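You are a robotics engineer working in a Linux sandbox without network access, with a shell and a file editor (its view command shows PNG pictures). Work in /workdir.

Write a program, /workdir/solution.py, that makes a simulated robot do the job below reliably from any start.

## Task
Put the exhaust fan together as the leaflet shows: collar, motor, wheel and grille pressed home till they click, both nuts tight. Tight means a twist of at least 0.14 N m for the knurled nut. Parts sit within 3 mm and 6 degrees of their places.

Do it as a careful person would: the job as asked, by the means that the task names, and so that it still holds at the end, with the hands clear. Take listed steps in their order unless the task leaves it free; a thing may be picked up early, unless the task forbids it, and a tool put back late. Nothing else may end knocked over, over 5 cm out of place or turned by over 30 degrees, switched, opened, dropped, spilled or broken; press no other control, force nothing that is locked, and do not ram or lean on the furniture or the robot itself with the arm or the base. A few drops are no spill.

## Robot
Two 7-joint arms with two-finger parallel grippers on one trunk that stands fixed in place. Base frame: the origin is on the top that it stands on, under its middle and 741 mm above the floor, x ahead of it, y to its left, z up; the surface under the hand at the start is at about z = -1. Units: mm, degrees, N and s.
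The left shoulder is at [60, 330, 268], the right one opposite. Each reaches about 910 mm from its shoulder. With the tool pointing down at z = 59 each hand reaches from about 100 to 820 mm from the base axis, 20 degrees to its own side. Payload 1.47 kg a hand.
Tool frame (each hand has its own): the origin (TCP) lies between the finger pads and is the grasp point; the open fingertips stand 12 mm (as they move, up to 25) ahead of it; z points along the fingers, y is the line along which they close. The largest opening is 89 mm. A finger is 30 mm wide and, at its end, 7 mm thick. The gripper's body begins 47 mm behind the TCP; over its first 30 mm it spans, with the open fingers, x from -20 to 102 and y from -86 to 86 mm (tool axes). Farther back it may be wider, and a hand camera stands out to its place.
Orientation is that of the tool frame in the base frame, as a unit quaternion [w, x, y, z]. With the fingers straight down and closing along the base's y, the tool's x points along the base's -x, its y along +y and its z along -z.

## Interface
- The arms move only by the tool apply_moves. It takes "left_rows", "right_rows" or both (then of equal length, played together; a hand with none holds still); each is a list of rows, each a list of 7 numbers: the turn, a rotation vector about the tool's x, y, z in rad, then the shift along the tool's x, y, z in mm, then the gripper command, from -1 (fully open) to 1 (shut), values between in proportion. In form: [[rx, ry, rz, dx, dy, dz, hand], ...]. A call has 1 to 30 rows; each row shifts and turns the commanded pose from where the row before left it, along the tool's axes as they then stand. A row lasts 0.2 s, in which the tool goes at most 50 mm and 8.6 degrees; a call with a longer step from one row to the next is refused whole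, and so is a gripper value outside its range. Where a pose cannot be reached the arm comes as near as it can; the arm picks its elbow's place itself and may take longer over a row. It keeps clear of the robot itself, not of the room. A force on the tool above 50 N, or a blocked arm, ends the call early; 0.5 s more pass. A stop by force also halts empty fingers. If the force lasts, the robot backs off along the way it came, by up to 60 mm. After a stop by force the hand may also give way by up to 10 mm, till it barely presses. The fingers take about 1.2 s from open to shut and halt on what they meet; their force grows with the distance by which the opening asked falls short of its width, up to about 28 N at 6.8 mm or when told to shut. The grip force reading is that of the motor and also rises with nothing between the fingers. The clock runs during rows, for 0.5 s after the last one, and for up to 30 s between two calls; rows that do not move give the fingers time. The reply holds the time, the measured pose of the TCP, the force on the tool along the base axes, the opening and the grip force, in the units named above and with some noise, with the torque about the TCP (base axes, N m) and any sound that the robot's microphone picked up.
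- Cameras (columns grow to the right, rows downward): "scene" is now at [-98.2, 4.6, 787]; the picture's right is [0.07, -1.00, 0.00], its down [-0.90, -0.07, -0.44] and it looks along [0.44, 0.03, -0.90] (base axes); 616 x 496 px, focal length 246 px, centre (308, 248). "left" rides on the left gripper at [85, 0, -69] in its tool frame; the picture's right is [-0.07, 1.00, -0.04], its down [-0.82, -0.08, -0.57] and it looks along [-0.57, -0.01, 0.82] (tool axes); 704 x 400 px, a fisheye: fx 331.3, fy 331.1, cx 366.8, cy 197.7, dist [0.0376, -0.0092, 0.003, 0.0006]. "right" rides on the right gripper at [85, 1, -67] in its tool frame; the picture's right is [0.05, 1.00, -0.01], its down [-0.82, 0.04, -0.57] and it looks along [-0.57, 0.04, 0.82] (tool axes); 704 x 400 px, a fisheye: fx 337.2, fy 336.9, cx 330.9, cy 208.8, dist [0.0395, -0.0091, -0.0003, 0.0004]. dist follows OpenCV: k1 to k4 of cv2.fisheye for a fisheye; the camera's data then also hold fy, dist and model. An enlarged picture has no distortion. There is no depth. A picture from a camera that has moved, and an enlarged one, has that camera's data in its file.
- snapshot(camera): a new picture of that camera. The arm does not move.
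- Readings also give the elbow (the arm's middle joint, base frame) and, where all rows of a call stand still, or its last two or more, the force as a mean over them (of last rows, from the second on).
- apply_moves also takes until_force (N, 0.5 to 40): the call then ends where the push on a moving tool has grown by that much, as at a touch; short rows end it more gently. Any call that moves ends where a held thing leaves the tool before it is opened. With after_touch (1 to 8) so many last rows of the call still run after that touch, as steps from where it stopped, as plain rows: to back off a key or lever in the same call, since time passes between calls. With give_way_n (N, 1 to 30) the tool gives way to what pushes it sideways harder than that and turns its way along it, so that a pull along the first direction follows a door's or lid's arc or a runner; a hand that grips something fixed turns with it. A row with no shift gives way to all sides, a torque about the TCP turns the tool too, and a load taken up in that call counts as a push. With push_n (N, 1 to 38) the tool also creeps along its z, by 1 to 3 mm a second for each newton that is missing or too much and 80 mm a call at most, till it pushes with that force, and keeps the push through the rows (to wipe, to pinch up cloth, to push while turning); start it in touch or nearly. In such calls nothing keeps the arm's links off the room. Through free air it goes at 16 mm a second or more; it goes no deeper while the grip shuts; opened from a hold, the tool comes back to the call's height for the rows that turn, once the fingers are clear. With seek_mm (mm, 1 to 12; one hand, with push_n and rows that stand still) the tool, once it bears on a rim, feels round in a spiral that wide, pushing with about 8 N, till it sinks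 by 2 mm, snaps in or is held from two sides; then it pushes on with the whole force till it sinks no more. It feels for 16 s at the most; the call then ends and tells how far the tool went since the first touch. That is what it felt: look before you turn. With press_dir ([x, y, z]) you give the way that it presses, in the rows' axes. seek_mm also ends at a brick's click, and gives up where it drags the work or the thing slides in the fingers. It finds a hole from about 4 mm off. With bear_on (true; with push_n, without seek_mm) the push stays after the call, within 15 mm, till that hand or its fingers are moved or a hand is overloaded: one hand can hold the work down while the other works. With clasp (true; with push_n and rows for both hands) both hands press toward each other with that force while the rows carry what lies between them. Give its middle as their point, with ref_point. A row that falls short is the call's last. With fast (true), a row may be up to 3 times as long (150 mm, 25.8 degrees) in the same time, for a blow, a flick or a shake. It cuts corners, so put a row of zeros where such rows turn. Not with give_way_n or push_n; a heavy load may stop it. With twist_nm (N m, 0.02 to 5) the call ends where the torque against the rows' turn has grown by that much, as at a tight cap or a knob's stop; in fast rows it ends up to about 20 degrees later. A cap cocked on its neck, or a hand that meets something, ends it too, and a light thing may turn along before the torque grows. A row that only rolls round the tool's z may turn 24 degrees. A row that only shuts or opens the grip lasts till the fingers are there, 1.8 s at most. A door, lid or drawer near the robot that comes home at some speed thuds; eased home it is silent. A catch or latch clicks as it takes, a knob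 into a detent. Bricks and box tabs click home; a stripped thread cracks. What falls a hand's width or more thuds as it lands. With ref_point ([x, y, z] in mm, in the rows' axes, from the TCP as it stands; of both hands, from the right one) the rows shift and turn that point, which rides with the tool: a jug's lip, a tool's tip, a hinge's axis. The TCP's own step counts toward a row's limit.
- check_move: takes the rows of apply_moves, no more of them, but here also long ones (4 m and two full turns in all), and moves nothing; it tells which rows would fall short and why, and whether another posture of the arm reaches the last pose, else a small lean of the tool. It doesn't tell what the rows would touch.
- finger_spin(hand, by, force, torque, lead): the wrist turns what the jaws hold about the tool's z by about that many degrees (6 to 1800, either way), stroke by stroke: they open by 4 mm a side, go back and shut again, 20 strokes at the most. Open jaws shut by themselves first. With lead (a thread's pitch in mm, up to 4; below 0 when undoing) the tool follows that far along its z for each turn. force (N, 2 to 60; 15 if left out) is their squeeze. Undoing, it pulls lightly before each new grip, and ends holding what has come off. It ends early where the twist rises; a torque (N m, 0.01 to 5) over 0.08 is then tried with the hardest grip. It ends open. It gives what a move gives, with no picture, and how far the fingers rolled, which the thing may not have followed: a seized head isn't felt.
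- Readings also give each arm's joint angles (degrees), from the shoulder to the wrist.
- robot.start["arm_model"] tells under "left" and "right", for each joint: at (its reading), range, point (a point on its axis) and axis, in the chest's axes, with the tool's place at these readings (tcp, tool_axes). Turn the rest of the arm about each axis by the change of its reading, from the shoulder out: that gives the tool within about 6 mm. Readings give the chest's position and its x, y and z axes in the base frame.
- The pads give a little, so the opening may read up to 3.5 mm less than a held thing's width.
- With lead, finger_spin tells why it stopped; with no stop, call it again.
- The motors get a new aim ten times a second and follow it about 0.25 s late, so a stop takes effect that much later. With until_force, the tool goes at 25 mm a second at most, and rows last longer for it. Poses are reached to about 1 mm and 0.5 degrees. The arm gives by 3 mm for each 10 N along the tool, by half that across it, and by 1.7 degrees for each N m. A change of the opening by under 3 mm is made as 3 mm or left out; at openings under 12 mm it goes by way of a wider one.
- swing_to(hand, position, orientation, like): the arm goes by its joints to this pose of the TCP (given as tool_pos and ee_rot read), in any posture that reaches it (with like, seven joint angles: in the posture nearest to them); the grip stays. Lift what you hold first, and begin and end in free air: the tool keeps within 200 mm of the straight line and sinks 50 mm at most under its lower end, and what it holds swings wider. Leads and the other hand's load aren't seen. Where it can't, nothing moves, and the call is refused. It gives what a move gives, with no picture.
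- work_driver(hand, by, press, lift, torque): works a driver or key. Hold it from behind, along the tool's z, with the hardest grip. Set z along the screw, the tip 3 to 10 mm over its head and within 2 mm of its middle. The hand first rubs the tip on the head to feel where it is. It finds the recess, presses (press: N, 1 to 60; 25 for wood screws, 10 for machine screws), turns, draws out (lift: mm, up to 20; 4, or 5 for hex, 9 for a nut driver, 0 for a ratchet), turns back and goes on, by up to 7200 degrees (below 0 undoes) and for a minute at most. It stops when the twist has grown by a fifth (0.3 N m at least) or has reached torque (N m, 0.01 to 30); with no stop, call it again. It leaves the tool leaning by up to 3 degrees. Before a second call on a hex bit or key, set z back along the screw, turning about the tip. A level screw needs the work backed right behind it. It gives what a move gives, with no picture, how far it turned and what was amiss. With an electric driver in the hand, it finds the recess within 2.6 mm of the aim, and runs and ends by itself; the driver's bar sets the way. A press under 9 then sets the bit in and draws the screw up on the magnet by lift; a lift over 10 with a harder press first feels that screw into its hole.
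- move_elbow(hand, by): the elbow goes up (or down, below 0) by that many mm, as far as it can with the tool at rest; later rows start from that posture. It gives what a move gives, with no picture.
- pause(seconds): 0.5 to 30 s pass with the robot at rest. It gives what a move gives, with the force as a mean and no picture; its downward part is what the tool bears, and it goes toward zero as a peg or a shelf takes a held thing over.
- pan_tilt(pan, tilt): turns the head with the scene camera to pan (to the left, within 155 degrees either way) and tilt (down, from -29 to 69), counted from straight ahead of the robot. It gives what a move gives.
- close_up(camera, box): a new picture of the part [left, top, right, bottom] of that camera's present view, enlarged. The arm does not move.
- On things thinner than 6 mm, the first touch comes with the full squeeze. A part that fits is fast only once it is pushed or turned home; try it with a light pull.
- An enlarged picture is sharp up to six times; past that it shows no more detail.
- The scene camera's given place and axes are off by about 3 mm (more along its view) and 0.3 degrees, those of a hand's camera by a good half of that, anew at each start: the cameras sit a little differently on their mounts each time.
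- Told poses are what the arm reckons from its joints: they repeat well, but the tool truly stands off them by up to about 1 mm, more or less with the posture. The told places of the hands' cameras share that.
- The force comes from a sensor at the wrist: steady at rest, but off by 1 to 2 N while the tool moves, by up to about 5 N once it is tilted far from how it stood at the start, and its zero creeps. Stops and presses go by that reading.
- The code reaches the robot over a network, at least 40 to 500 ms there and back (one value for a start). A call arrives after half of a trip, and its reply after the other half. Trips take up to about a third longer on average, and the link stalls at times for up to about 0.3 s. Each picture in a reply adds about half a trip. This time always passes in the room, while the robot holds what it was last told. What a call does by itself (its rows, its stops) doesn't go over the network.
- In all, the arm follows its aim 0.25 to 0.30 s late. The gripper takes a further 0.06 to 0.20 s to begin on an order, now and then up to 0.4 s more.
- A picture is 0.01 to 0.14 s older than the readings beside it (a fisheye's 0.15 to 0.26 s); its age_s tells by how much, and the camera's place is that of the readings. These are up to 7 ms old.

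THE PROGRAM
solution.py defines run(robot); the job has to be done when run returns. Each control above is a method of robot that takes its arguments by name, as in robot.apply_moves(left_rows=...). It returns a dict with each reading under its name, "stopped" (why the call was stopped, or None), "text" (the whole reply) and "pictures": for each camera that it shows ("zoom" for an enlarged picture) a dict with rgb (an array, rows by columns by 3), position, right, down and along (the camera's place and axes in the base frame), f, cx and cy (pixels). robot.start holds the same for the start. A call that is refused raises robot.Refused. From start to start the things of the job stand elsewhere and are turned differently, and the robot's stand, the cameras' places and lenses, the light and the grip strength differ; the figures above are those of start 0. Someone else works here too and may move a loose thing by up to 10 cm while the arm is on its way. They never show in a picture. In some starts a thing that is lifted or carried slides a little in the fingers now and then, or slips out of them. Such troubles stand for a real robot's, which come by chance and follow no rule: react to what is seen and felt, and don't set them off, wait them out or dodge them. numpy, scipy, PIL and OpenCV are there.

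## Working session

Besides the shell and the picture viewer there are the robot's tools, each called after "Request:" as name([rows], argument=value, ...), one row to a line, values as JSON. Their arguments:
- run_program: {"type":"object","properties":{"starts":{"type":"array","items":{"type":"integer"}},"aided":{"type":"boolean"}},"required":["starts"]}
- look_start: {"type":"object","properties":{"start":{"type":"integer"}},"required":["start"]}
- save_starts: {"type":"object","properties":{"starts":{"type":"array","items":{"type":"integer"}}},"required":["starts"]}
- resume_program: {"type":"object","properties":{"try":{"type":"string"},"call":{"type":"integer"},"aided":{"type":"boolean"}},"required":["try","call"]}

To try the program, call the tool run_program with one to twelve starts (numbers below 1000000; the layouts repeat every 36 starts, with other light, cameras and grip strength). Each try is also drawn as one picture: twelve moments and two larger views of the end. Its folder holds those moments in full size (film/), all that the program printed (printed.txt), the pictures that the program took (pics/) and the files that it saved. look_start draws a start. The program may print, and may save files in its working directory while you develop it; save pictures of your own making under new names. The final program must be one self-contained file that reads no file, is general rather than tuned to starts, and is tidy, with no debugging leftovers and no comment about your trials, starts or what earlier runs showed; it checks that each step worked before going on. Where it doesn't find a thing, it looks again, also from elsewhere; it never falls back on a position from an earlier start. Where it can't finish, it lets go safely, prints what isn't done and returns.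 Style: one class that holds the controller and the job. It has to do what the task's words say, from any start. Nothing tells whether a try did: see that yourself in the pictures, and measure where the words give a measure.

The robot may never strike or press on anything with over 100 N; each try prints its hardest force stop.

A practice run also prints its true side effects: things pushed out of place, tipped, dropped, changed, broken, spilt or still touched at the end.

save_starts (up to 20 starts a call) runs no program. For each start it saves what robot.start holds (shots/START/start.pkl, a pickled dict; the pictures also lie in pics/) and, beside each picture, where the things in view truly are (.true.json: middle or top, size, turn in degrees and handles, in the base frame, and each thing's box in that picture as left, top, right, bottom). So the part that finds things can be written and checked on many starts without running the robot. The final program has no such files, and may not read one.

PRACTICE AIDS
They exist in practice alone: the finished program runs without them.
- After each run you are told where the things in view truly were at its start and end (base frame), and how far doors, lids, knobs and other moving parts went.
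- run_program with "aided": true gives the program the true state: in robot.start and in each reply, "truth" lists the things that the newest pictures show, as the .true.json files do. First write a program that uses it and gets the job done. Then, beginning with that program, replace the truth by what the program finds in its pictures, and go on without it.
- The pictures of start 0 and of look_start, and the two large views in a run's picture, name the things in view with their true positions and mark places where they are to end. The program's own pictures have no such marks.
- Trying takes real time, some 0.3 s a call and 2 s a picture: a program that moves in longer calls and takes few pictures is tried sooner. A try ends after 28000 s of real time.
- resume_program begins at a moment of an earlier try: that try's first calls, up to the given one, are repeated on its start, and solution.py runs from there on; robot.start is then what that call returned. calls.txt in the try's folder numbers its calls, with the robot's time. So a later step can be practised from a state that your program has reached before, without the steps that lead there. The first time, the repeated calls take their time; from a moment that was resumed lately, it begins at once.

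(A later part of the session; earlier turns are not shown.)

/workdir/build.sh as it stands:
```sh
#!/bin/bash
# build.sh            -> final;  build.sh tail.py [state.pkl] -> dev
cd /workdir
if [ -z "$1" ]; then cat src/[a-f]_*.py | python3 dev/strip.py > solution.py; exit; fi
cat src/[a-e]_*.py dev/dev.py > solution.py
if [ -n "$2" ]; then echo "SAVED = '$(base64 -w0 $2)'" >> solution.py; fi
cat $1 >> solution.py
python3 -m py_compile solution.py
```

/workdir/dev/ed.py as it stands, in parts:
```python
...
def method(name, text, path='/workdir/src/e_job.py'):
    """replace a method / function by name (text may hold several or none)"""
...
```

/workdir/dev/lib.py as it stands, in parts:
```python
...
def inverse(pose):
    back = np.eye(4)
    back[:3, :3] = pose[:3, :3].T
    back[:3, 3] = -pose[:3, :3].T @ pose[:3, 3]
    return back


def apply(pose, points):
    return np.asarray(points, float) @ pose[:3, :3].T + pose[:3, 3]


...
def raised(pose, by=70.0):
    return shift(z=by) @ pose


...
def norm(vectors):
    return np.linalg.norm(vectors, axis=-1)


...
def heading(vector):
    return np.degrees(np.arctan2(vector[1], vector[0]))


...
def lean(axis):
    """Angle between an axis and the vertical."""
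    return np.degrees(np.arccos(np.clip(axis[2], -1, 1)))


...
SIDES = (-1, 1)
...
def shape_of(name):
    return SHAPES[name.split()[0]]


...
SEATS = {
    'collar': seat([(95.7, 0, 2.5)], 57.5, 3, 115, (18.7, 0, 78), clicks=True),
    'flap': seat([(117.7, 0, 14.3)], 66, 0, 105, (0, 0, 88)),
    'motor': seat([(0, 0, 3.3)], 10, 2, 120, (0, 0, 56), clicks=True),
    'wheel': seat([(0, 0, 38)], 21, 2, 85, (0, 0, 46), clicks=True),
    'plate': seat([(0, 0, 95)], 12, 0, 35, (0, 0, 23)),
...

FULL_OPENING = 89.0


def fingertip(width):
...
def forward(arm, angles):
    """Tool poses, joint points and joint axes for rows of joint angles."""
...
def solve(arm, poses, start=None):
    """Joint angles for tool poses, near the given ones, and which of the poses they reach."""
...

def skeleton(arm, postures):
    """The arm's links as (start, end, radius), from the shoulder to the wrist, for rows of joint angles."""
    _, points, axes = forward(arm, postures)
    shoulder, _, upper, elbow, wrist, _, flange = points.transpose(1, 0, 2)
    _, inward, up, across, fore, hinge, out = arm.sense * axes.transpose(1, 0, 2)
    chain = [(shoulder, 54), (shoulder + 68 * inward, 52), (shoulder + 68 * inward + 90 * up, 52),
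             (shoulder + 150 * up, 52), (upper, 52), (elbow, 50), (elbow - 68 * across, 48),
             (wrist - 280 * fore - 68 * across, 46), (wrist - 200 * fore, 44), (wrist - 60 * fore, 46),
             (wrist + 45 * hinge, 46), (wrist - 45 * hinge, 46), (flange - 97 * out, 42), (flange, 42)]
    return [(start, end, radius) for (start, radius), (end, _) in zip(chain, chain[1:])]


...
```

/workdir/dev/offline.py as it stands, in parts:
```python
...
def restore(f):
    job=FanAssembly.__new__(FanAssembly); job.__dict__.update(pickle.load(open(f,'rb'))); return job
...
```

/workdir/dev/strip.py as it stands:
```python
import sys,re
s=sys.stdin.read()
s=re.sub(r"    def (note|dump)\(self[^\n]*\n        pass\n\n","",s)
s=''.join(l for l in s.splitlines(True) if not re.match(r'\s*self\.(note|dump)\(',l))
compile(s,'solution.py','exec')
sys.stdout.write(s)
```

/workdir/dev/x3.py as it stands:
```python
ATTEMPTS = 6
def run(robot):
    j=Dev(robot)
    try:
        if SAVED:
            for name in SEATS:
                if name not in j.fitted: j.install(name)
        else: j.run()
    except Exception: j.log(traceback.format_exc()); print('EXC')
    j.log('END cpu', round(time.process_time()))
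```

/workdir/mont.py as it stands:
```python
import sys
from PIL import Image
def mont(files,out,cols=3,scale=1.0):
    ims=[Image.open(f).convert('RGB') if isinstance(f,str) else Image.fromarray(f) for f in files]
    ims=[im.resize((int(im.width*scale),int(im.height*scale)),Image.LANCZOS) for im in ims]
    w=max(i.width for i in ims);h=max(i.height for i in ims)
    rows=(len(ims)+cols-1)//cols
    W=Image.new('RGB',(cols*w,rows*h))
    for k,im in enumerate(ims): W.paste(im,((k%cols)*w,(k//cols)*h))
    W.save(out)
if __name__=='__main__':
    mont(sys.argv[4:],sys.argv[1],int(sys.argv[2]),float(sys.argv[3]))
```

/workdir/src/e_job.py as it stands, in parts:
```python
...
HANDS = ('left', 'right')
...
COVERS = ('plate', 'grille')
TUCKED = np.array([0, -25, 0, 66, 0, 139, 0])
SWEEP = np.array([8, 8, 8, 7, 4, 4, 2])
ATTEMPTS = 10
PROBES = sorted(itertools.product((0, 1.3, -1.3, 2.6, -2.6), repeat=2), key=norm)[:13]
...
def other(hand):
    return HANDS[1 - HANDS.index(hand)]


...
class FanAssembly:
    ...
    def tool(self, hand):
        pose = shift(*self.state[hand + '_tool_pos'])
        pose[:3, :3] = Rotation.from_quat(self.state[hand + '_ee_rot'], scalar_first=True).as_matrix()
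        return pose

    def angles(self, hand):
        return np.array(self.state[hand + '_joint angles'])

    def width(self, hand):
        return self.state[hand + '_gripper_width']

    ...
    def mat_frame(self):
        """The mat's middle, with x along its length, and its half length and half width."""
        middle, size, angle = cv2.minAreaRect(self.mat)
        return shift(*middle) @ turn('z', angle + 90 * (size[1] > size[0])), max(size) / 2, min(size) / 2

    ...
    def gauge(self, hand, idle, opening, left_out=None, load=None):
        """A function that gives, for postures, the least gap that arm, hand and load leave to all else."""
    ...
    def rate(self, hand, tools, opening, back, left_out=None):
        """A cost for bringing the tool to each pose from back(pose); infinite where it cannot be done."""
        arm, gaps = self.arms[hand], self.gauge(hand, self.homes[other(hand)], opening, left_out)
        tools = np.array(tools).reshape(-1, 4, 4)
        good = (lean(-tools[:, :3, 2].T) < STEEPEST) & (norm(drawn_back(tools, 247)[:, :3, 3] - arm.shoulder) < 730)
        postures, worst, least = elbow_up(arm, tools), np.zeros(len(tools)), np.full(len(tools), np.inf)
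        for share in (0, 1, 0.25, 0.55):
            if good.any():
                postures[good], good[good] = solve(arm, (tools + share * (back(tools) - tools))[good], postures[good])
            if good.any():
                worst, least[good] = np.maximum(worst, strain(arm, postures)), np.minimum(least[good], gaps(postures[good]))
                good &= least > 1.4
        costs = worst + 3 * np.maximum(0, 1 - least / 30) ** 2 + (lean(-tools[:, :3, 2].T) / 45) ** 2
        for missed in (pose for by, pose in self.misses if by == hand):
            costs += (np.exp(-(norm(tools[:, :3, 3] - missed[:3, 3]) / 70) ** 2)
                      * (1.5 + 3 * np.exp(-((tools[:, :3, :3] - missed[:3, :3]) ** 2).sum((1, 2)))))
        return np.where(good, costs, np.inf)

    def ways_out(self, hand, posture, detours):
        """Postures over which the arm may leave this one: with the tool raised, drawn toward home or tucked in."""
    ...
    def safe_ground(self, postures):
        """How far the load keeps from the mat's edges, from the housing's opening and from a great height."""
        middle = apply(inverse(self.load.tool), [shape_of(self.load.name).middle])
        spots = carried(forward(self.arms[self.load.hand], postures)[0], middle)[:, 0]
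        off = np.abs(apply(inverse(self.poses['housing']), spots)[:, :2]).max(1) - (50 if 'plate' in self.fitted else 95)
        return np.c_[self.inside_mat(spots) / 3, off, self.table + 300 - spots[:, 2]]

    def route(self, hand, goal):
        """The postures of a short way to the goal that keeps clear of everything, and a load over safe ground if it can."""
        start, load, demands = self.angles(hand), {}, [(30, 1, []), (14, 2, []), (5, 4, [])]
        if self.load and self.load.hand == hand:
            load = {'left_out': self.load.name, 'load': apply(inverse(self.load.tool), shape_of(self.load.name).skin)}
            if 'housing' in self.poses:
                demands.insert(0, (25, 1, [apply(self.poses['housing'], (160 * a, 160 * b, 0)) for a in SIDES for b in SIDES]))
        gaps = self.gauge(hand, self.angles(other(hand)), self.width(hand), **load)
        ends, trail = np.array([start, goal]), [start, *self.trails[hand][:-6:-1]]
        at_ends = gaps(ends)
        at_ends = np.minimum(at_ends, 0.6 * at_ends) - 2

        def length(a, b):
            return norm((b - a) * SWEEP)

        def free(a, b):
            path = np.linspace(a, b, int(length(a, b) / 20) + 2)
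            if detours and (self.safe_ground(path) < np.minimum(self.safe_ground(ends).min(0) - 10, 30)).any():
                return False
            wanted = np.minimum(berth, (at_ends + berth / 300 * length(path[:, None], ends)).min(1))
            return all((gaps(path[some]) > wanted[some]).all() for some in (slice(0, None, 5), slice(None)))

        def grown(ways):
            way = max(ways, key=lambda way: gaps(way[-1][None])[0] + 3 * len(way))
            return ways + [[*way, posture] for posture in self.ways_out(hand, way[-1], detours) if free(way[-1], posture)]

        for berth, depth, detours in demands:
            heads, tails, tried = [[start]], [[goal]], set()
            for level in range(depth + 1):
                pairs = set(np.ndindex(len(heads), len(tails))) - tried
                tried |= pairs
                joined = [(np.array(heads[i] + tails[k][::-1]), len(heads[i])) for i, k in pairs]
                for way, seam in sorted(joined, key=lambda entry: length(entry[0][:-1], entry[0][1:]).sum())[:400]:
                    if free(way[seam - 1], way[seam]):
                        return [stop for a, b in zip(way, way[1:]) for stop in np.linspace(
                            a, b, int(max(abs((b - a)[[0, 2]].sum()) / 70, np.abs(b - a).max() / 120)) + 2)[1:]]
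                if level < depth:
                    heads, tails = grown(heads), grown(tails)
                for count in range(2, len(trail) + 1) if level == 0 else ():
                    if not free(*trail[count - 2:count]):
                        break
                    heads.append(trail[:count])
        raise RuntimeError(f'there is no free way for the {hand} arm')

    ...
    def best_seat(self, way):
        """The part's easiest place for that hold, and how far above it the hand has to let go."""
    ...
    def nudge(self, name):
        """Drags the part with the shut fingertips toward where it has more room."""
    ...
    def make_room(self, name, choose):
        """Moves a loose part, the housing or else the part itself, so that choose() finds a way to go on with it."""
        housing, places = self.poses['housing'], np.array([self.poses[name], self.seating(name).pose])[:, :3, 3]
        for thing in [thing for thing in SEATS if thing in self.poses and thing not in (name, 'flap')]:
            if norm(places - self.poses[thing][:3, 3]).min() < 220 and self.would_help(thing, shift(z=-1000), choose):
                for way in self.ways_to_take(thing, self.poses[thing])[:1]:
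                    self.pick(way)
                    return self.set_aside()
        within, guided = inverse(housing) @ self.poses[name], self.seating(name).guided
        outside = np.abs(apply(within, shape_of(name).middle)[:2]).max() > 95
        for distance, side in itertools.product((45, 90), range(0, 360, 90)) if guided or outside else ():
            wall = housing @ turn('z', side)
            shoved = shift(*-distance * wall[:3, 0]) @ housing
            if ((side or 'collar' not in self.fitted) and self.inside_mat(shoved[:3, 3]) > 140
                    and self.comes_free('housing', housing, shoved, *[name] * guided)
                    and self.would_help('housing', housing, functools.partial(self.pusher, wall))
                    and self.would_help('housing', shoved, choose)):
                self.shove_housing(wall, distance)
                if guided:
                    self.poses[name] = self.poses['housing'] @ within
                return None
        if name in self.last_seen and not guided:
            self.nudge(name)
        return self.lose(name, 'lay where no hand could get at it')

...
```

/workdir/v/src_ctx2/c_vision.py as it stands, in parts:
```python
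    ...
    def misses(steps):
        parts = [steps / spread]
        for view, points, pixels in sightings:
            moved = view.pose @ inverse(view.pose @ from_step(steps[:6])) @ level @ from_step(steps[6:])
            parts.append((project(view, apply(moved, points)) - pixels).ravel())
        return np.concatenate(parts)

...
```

```bash
cd /workdir; python3 - <<'EOF'
from dev.ed import *
sub(J,'''        costs = worst + 3 * np.maximum(0, 1 - least / 30) ** 2 + (lean(-tools[:, :3, 2].T) / 45) ** 2
        for missed in (pose for by, pose in self.misses if by == hand):
            costs += (np.exp(-(norm(tools[:, :3, 3] - missed[:3, 3]) / 70) ** 2)
                      * (1.5 + 3 * np.exp(-((tools[:, :3, :3] - missed[:3, :3]) ** 2).sum((1, 2)))))
        return np.where(good, costs, np.inf)
''','''        doubt = sum(np.exp(-(norm(tools[:, :3, 3] - missed[:3, 3]) / 70) ** 2)
                    * (1.5 + 3 * np.exp(-((tools[:, :3, :3] - missed[:3, :3]) ** 2).sum((1, 2))))
                    for by, missed in self.misses if by == hand)
        costs = worst + doubt + 3 * np.maximum(0, 1 - least / 30) ** 2 + (lean(-tools[:, :3, 2].T) / 45) ** 2
        return np.where(good & (doubt < 7), costs, np.inf)
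''')
sub(J,'''        if name in self.last_seen and not guided:
            self.nudge(name)
''','''        del self.misses[:1]
        if name in self.last_seen and not guided:
            self.nudge(name)
''')
EOF
for s in 14 50 86; do echo "--- $s"; grep -v search runs/033_start$s/log.txt | grep -m1 -B9 -A3 "no free way" | cut -c1-130; done; python3 mont.py v/a.png 3 0.6 runs/033_start{14,50,86}/pics/022_scene.png
```

```text
--- 14
7 11.8 swing r [379.5,-446.1,560.1] q[-19,-8,-1,68,0,121,0] dq1 w88.7/0.0  
   trim 0.8477412021143428 [-0.52  1.69 -1.27  0.06 -0.01 -0.07]
== state 8 collar_0
31 49.3 swing l [296.6,172.5,585.1] q[33,-14,0,67,0,127,47] dq1 w88.7/0.0  
32 51.2 swing l [70.1,104.2,604.9] q[89,-19,-1,66,0,133,94] dq1 w88.7/0.1  
33 52.9 swing l [-69.2,226.3,618.0] q[135,-25,2,66,2,139,138] dq6 w88.7/0.0  
34 55.1 swing l [-253.1,77.9,235.0] q[135,-13,6,130,2,63,140] dq6 w88.7/0.0  
   measure housing 0.80/0.99 [-309.87   86.14   -2.49] d [ 4.52 -5.13  2.5  -0.04  0.01  0.11] o001_housing.jpg
   PLAN collar left 77.8 (33, np.int64(0)) 12.3 True
   TROUBLE there is no free way for the left arm
   cpu 61
== state 36 collar_1
37 88.6 swing l [-77.4,235.2,617.3] q[132,-26,7,66,1,139,138] dq3 w88.7/0.0  
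--- 50
7 14.3 swing r [379.0,-446.1,560.4] q[-22,-9,1,68,0,120,0] dq2 w88.8/0.0  
   trim 0.8560980785479919 [ 1.11  0.41  0.99 -0.05  0.    0.05]
== state 8 collar_0
27 52.9 swing l [296.2,172.2,585.0] q[30,-14,2,67,0,127,46] dq1 w88.8/0.0  
28 55.2 swing l [71.1,104.4,604.8] q[88,-20,0,67,0,133,94] dq3 w88.8/0.0  
29 57.3 swing l [-67.3,224.4,618.3] q[136,-25,2,66,1,139,138] dq4 w88.8/0.1  
30 59.9 swing l [-243.4,77.2,234.3] q[134,-14,6,131,2,64,139] dq6 w88.8/0.1  
   measure housing 0.76/0.97 [-310.42   86.2    -3.12] d [-5.27 -7.17  1.89 -0.07  0.02  0.05] o001_housing.jpg
   PLAN collar left 77.8 (33, np.int64(0)) 12.3 True
   TROUBLE there is no free way for the left arm
   cpu 52
== state 32 collar_1
33 94.5 swing l [-75.2,232.8,618.1] q[134,-25,6,66,0,139,138] dq0 w88.8/0.1  
--- 86
7 12.7 swing r [378.8,-446.0,559.9] q[-16,-9,-4,68,0,121,0] dq4 w88.8/0.1  
   trim 0.8449292352279636 [ 0.22 -0.27 -0.64 -0.   -0.01  0.04]
== state 8 collar_0
31 55.6 swing l [296.3,171.9,585.6] q[30,-14,2,67,1,127,47] dq2 w88.8/0.1  
32 57.6 swing l [69.7,104.7,604.5] q[88,-20,0,67,0,133,94] dq2 w88.8/0.1  
33 59.5 swing l [-68.3,226.1,617.9] q[135,-26,2,66,1,139,138] dq6 w88.8/0.0  
34 61.9 swing l [-252.6,74.6,234.7] q[135,-13,6,129,1,63,140] dq6 w88.8/0.1  
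   measure housing 0.78/0.98 [-310.28   85.74   -0.34] d [ 3.23 -2.52  4.65  0.04  0.14  0.14] o001_housing.jpg
   PLAN collar left 77.8 (33, np.int64(0)) 6.3 True
   TROUBLE there is no free way for the left arm
   cpu 61
== state 36 collar_1
37 95.7 swing l [-76.7,234.5,617.7] q[131,-26,7,66,1,139,138] dq3 w88.8/0.0  Traceback (most recent call last):
  File "/workdir/mont.py", line 12, in <module>
    mont(sys.argv[4:],sys.argv[1],int(sys.argv[2]),float(sys.argv[3]))
    ~~~~^^^^^^^^^^^^^^^^^^^^^^^^^^^^^^^^^^^^^^^^^^^^^^^^^^^^^^^^^^^^^^
  File "/workdir/mont.py", line 4, in mont
    ims=[Image.open(f).convert('RGB') if isinstance(f,str) else Image.fromarray(f) for f in files]
         ~~~~~~~~~~^^^
    fp = builtins.open(filename, "rb")
FileNotFoundError: [Errno 2] No such file or directory: 'runs/033_start14/pics/022_scene.png'
```

View /workdir/v/a.png

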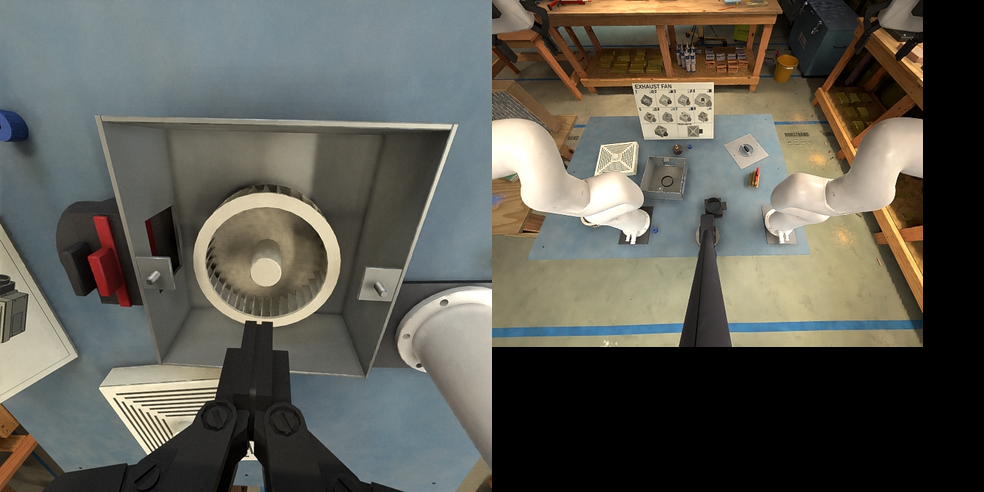

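```bash
cd /workdir; python3 mont.py v/a.png 3 0.6 $(for s in 14 50 86; do ls runs/033_start$s/pics/*_scene.png | sed -n 3p; done); for s in 14 50 86; do echo "--- $s"; grep "TROUBLE\|PLAN\|REL" runs/033_start$s/log.txt | cut -c1-60 | sed 's/np.int64//; s/  */ /g' | tr '\n' ';'; echo; done; python3 - <<'EOF'
from dev.offline import *
job=restore(glob.glob('runs/033_start14/state_036*')[0])
print(job.arms['left'].low,job.arms['left'].high,job.arms['right'].low,job.arms['right'].high)
for k,p in job.poses.items(): print(k,p[:3,3].round(),round(heading(p[:3,0])),end='; ')
print(job.mat_frame())
EOF
```

```text
--- 14
 PLAN collar left 77.8 (33, (0)) 12.3 True; TROUBLE there is no free way for the left arm; PLAN collar left 77.8 (33, (0)) 11.7 True; PLAN collar left 7.6 (7, (0)) 0.8 False; REL collar 0.5 [-0.58 -0.36 0.82 -0.27 0.16 0.11]; PLAN flap left 31.6 (24, (0)) 5.0 False; REL flap 0 [ 0.1 -0.06 -0.69 0.05 0.31 0.13]; PLAN motor right 8 (4, (0)) 4.9 True; PLAN motor left 8 (8, (0)) 1.0 False; REL motor 0.8 [-1.07 -0.06 3.06 0.02 0.02 0. ]; TROUBLE there is no free way for the left arm; TROUBLE there is no free way for the left arm; TROUBLE there is no free way for the left arm; TROUBLE there is no free way for the left arm; TROUBLE there is no free way for the left arm; TROUBLE there is no free way for the left arm;
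--- 50
 PLAN collar left 77.8 (33, (0)) 12.3 True; TROUBLE there is no free way for the left arm; PLAN collar left 77.8 (33, (0)) 11.9 True; PLAN collar left 7.6 (7, (0)) 0.8 False; REL collar 0.6 [-0.47 -0.33 0.88 -0.24 0.15 0.01]; PLAN flap left 31.6 (24, (0)) 5.0 False; REL flap 0.0 [ 0.19 -0.01 0. -0.28 0.35 0.12]; PLAN motor right 8 (6, (0)) 4.7 True; TROUBLE there is no free way for the right arm; PLAN motor right 8 (5, (0)) 5.7 True; TROUBLE there is no free way for the right arm; PLAN motor left 8 (9, (0)) 10.0 False; REL motor 0.9 [-0.99 0.04 2.85 0.04 0.04 -0. ]; TROUBLE there is no free way for the left arm; PLAN wheel right 24 (4, (0)) 2.0 False; TROUBLE the wheel slipped out of the fingers; PLAN wheel left 24 (7, (0)) 3.5 False; TROUBLE there is no free way for the left arm; PLAN wheel right 24 (5, (0)) 3.8 False; REL wheel -0.2 [-0.35 0.33 -0.07 0.15 0.1 0. ]; PLAN plate left 13.4 (6, (0)) 0.6 False; TROUBLE the plate was not between the fingers; PLAN plate left 13.4 (6, (0)) 1.6 False; TROUBLE there is no free way for the left arm; TROUBLE the plate slipped out of the fingers; PLAN plate left 13.4 (6, (0)) 4.1 False; TROUBLE there is no free way for the left arm; PLAN plate left 13.4 (8, (0)) 10.3 False; TROUBLE there is no free way for the left arm; PLAN plate left 13.4 (4, (0)) 11.9 False; TROUBLE there is no free way for the left arm;
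--- 86
 PLAN collar left 77.8 (33, (0)) 6.3 True; TROUBLE there is no free way for the left arm; PLAN collar left 77.8 (33, (0)) 16.4 True; PLAN collar right 7.6 (3, (0)) 5.8 False; TROUBLE the collar was not between the fingers; PLAN collar left 7.6 (18, (0)) 5.1 False; REL collar 0.6 [ 0.2 0.04 0.22 0.09 -0.8 -0.19]; PLAN flap left 31.6 (24, (0)) 5.0 False; REL flap 0 [ 0.2 -0.12 -1.48 -0.2 0.19 -0.15]; PLAN motor right 8 (4, (0)) 4.8 True; PLAN motor left 8 (8, (0)) 1.0 False; REL motor 0.7 [-1.01 -0.02 3.15 0.06 0.02 -0. ]; TROUBLE there is no free way for the left arm; TROUBLE there is no free way for the left arm; TROUBLE there is no free way for the left arm; TROUBLE there is no free way for the left arm; TROUBLE there is no free way for the left arm; TROUBLE there is no free way for the left arm;
[-175. -116. -175.   -3. -175.  -95. -175.] [175. 118. 175. 181. 175. 178. 175.] [-175. -116. -175.   -3. -175.  -95. -175.] [175. 118. 175. 181. 175. 178. 175.]
housing [-310.   86.   -2.] -14; grille [-431. -156.   -2.] 12; plate [-363.  558.   -2.] 18; leaflet [-474.  186.   -0.] 94; wheel [-117. -151.   -2.] 1; block [-118.  558.   -2.] 103; flap [-118.  557.    6.] 103; motor [ 16. 234.  -2.] 0; nut 1 [-160.  190.   -2.] 0; nut 2 [-109.  304.   -2.] 0; collar [ 40. 452.  -2.] 20; (array([[  -0.01,   -1.  ,    0.  , -277.72],
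       [   1.  ,   -0.01,    0.  ,  160.86],
       [   0.  ,    0.  ,    1.  ,    0.  ],
       [   0.  ,    0.  ,    0.  ,    1.  ]]), 610.4877319335938, 418.62310791015625)
```

View /workdir/v/a.png

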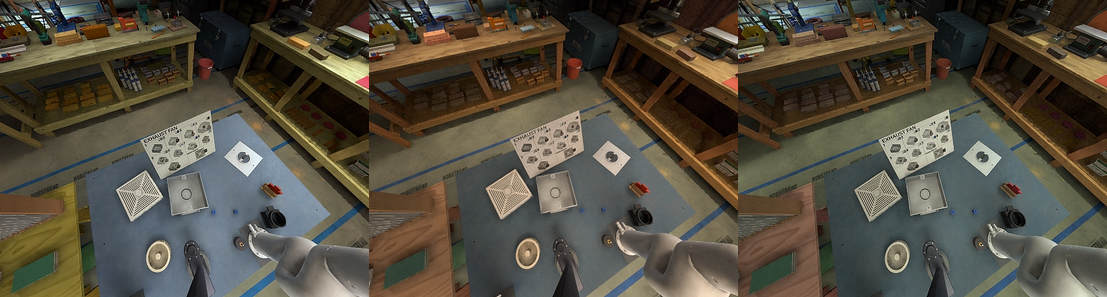

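```bash
cd /workdir; grep -v search runs/033_start14/log.txt | grep -B32 "REL motor" | grep swing | cut -c1-100; cat > dev/t17.py <<'EOF'
from dev.offline import *
job=restore(sorted(glob.glob('runs/033_start14/state_*wheel_0*'))[0])
h='left';q=job.angles(h); print(q,job.tool(h)[:3,3])
gaps=job.gauge(h,job.angles('right'),job.width(h))
print(gaps(q[None]))
for j7 in (-170,-90,0,90,170):
    Q=np.tile(TUCKED,(15,1)).astype(float); Q[:,0]=np.arange(15)*10+20; Q[:,6]=j7; print(j7,gaps(Q).round())
t=time.time(); gaps(np.linspace(q,job.homes[h],100)); print(time.time()-t)
EOF
python3 -m dev.t17
```

```text
196 356.6 swing l [-101.3,121.2,183.2] q[124,-30,11,151,-6,69,136] dq5 w7.6/28.1  
197 359.3 swing l [-207.0,120.9,203.7] q[134,-24,6,144,5,60,40] dq4 w7.6/28.0  
198 361.9 swing l [-306.2,126.3,234.9] q[151,-17,-4,137,12,51,-54] dq4 w7.6/27.8  
199 362.9 swing l [-306.0,85.7,184.8] q[144,-8,-2,137,16,44,-63] dq2 w7.6/28.7  
215 383.6 swing l [-309.9,86.9,161.6] q[141,0,6,129,0,52,-47] dq6 w15.1/0.0  
[136.9   0.6   9.7 130.    0.   50.6 -47.4] [-305.1   89.8  148.3]
[57.26]
-170 [60. 60. 60. 60. 60. 60. 60. 60. 60. 60. 60. 60. 60. 60. 60.]
-90 [60. 60. 60. 60. 60. 60. 60. 60. 60. 60. 60. 60. 60. 60. 60.]
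0 [60. 60. 60. 60. 60. 60. 60. 60. 60. 60. 60. 60. 60. 60. 60.]
90 [60. 60. 60. 60. 60. 60. 60. 60. 60. 60. 60. 60. 60. 60. 60.]
170 [60. 60. 60. 60. 60. 60. 60. 60. 60. 60. 60. 60. 60. 60. 60.]
0.01611924171447754
```

```bash
cd /workdir; cp -r src v/src_ctx7a; cat dev/t_route.py; python3 - <<'EOF'
from dev.ed import *
sub(A,'''def skeleton(arm, postures):''','''def length(start, end):
    """About how far the arm sweeps from one posture to another."""
    return norm((end - start) * [8, 8, 8, 7, 4, 4, 2])


def wander(start, goal, home, free):
    """A way between two postures, found by growing random trees from both; None where they do not meet."""
    trees, random, models = ([[start]], [[goal]]), np.random.default_rng(0), np.array([start, goal, home, TUCKED])

    def grow(tree, target, steps):
        way = tree[np.argmin(length(np.array([way[-1] for way in tree]), target))]
        for posture in np.linspace(way[-1], target, int(length(way[-1], target) / 130) + 2)[1:steps + 1]:
            if not free(way[-1], posture):
                break
            tree.append(way := [*way, posture])
        return way

    for count in range(600):
        target = random.dirichlet([0.4] * 4) @ models + random.normal(size=7) * [20, 6, 6, 6, 6, 6, 60]
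        target[0] = random.uniform(*np.sort(models[:2, 0]) + [-30, 30])
        one = grow(trees[count % 2], np.clip(target, -170, 170), 3)
        two = grow(trees[1 - count % 2], one[-1], 40)
        if length(one[-1], two[-1]) < 1:
            way, short = (one + two[-2::-1])[::1 - count % 2 * 2], [start]
            while len(way) > 1:
                way = way[next(i for i in range(len(way) - 1, 0, -1) if i == 1 or free(way[0], way[i])):]
                short.append(way[0])
            return short
    return None


def skeleton(arm, postures):''')
sub(A,"FULL_OPENING = 89.0\n","FULL_OPENING = 89.0\nTUCKED = np.array([0, -25, 0, 66, 0, 139, 0])\n")
sub(J,"TUCKED = np.array([0, -25, 0, 66, 0, 139, 0])\nSWEEP = np.array([8, 8, 8, 7, 4, 4, 2])\n","")
method('route','''
    def route(self, hand, goal):
        """The postures of a short way to the goal that keeps clear of everything, and a load over safe ground if it can."""
        start, load, corners = self.angles(hand), {}, []
        if self.load and self.load.hand == hand:
            load = {'left_out': self.load.name, 'load': apply(inverse(self.load.tool), shape_of(self.load.name).skin)}
            if 'housing' in self.poses:
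                corners = [apply(self.poses['housing'], (160 * a, 160 * b, 0)) for a in SIDES for b in SIDES]
        gaps = self.gauge(hand, self.angles(other(hand)), self.width(hand), **load)
        ends, trail = np.array([start, goal]), [start, *self.trails[hand][:-6:-1]]
        at_ends = gaps(ends)
        at_ends = np.minimum(at_ends, 0.6 * at_ends) - 2

        def free(a, b):
            path = np.linspace(a, b, int(length(a, b) / 20) + 2)
            if detours and (self.safe_ground(path) < np.minimum(self.safe_ground(ends).min(0) - 10, 30)).any():
                return False
            wanted = np.minimum(berth, (at_ends + berth / 300 * length(path[:, None], ends)).min(1))
            return all((gaps(path[some]) > wanted[some]).all() for some in (slice(0, None, 5), slice(None)))

        def joined(heads, tails):
            ways = [(np.array(head + tail[::-1]), len(head)) for head in heads for tail in tails]
            ways.sort(key=lambda entry: length(entry[0][:-1], entry[0][1:]).sum())
            return next((list(way) for way, seam in ways[:400] if free(way[seam - 1], way[seam])), None)

        def sidestep():
            heads, tails = ([[end]] + [[end, step] for step in self.ways_out(hand, end, detours) if free(end, step)] for end in ends)
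            heads += itertools.takewhile(lambda way: free(*way[-2:]), (trail[:count] for count in range(2, len(trail) + 1)))
            return joined(heads, tails)

        for berth, detours in [(25, corners)] * bool(corners) + [(30, []), (14, []), (5, [])]:
            if way := joined([[start]], [[goal]]) or sidestep() or berth < 20 and wander(start, goal, self.homes[hand], free):
                return [stop for a, b in zip(way, way[1:]) for stop in np.linspace(
                    a, b, int(max(abs((b - a)[[0, 2]].sum()) / 70, np.abs(b - a).max() / 120)) + 2)[1:]]
        raise RuntimeError(f'there is no free way for the {hand} arm')
''')
EOF
cat > dev/t17.py <<'EOF'
from dev.offline import *
import dev.offline as O
for s in (14,50,86):
  for f in sorted(glob.glob(f'runs/033_start{s}/state_*')):
    job=restore(f)
    if not len(job.mat): continue
    for h in HANDS:
        goal=job.homes[h]
        if job.load:
            if job.load.hand!=h: continue
            job.misses=[]; c=job.best_seat(job.load); then=job.poses['housing']@c.pose@job.load.tool
            goal=solve(job.arms[h],[raised(then,SEATS[job.load.name].clear)],solve(job.arms[h],[then])[0])[0][0]
        if np.abs(job.angles(h)-goal).max()<12: continue
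        t=time.time()
        try: r=job.route(h,goal); out=[len(r),round(length(np.array([job.angles(h)]+r[:-1]),np.array(r)).sum()/length(job.angles(h),goal),1), int(max(lean(-T[:3,2]) for T in forward(job.arms[h],np.array(r))[0]))]
        except RuntimeError as e: out='FAIL'
        print(s,f[-14:-4],h[0],bool(job.load),out,round(time.time()-t,1),end=' | ')
EOF
python3 -m dev.t17
```

```text
from dev.offline import *
def ik(j,h,pose,then): return solve(j.arms[h],[pose],solve(j.arms[h],[then])[0])[0][0]
def rt(j,h,q,tag):
    t=time.time()
    bad=''
    try:
        R=[j.angles(h),*j.route(h,q)]; n=len(R)-1
        if j.load:
            p=np.concatenate([np.linspace(a,b,20) for a,b in zip(R,R[1:])]); g=j.safe_ground(p); z=forward(j.arms[h],p)[0][:,2,3].max()
            if (g.min(0)<np.minimum(g[[0,-1]].min(0)-12,25)).any() or z>290: bad=f'{g.min(0).round()}z{z:.0f}'
    except RuntimeError: n='FAIL'
    setq(j,h,q); t=time.time()-t
    return f' {tag}{n}/{t:.0f}s{bad}' if n=='FAIL' or t>2.5 or bad else ''
for n in sys.argv[1:]:
    j,P,j.table=fake(int(n)); j.poses=P; out=[]; t0=time.time()
    if 'housing' not in P: continue
    for name in SEATS:
        s=''
        try:
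            for _ in range(4):
                if name not in P: raise RuntimeError
                w=j.plan(name)
                if not w: raise RuntimeError
                h=w.hand; T=w.pose@w.tool
                s+=rt(j,h,ik(j,h,w.back(T),T),'in')
                q=j.angles(h); s+=rt(j,h,j.homes[h],'back'); setq(j,h,q,w.width); j.load=w
                if w.targets is None:
                    b=j.best_seat(w); end=P['housing']@b.pose; s+=rt(j,h,ik(j,h,raised(end@w.tool,SEATS[name].clear),raised(end@w.tool,b.height)),'carry')
                else:
                    end=j.best_place(w,w.targets,70).pose; s+=rt(j,h,ik(j,h,raised(end@w.tool,50),end@w.tool),'relay')
                j.load=None; P[name]=end; s+=rt(j,h,j.homes[h],'home'); setq(j,h,j.homes[h],89)
                if w.targets is None: break
        except RuntimeError as e: s+=' NOPLAN'; P[name]=P['housing']@j.open_places(name)[0]
        j.fitted[name]=j.seating(name).place; del P[name]
        if s: out.append(name+':'+s)
    print(n,*out,f'({time.time()-t0:.0f}s)',flush=True)
14 6_collar_1 l False [4, np.float64(1.3), 2] 1.4 | 14 110_flap_0 l False [7, np.float64(1.6), 15] 1.1 | 14 53_motor_0 l False [5, np.float64(1.4), 0] 1.0 | 14 29_wheel_0 l False [4, np.float64(1.3), 15] 4.5 | 14 30_wheel_1 l False [4, np.float64(1.3), 20] 4.0 | 14 30_wheel_2 l False [4, np.float64(1.3), 20] 4.1 | 14 30_wheel_3 l False [4, np.float64(1.3), 20] 4.1 | 14 30_wheel_4 l False [4, np.float64(1.3), 20] 4.1 | 14 30_wheel_5 l False [4, np.float64(1.3), 20] 4.0 | 50 2_collar_1 l False [4, np.float64(1.3), 2] 1.3 | 50 106_flap_0 l False [7, np.float64(1.6), 15] 1.1 | 50 49_motor_0 l False [5, np.float64(1.4), 0] 1.0 | 50 15_wheel_0 l False [4, np.float64(1.3), 2] 4.5 | 50 16_wheel_1 l False [4, np.float64(1.3), 20] 3.9 | 50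 41_wheel_2 r False [5, np.float64(1.3), 14] 0.8 | 50 03_plate_0 r False [8, np.float64(1.9), 14] 2.7 | 50 29_plate_1 l False [4, np.float64(1.2), 1] 1.0 | 50 50_plate_3 l False [3, np.float64(1.1), 0] 0.6 | 50 76_plate_4 l False [3, np.float64(1.2), 1] 0.9 | 50 91_plate_5 l False [4, np.float64(1.3), 2] 1.3 | 86 6_collar_1 l False [4, np.float64(1.3), 2] 1.3 | 86 5_collar_2 r False [4, np.float64(1.3), 31] 2.2 | 86 152_flap_0 l False [9, np.float64(2.3), 15] 1.2 | 86 00_motor_0 l False [4, np.float64(1.4), 2] 2.4 | 86 74_wheel_0 l False [4, np.float64(1.3), 15] 4.4 | 86 75_wheel_1 l False [4, np.float64(1.3), 20] 4.0 | 86 75_wheel_2 l False [4, np.float64(1.3), 20] 3.9 | 86 75_wheel_3 l False [4, np.float64(1.3), 20] 3.9 | 86 75_wheel_4 l False [4, np.float64(1.3), 20] 3.9 | 86 75_wheel_5 l False [4, np.float64(1.3), 20] 4.0 | 
```

```bash
cd /workdir; (timeout 500 python3 -m dev.t_route 0 2 3 5 7 12 16 21 > v/r1.txt &  timeout 500 python3 -m dev.t_route 38 39 42 52 55 57 70 71 > v/r2.txt; wait); cat v/r1.txt v/r2.txt | sed -E 's/\[[^]]*\]//g'; ./build.sh dev/x3.py
```

```text
0 (38s)
2 motor: NOPLAN nut 2: carry4/1sz213 (42s)
3 collar: carry2/1sz311 plate: NOPLAN grille: NOPLAN (24s)
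5 (33s)
7 collar: carry3/1sz291 (57s)
12 flap: carry2/1sz306 (32s)
16 collar: NOPLAN (15s)
21 collar: NOPLAN nut 1: NOPLAN (13s)
38 motor: NOPLAN nut 2: carry4/1sz216 (47s)
39 collar: carry2/1sz318 plate: NOPLAN grille: NOPLAN (25s)
42 wheel: carry2/6s nut 1: in5/8s back6/5s carry5/11sz578 (69s)
52 collar: NOPLAN nut 2: carry3/1sz216 (19s)
55 nut 1: in3/9s back3/9s (53s)
57 collar: NOPLAN nut 1: NOPLAN (15s)
70 collar: carry3/2sz235 (26s)
71 collar: NOPLAN (15s)
```

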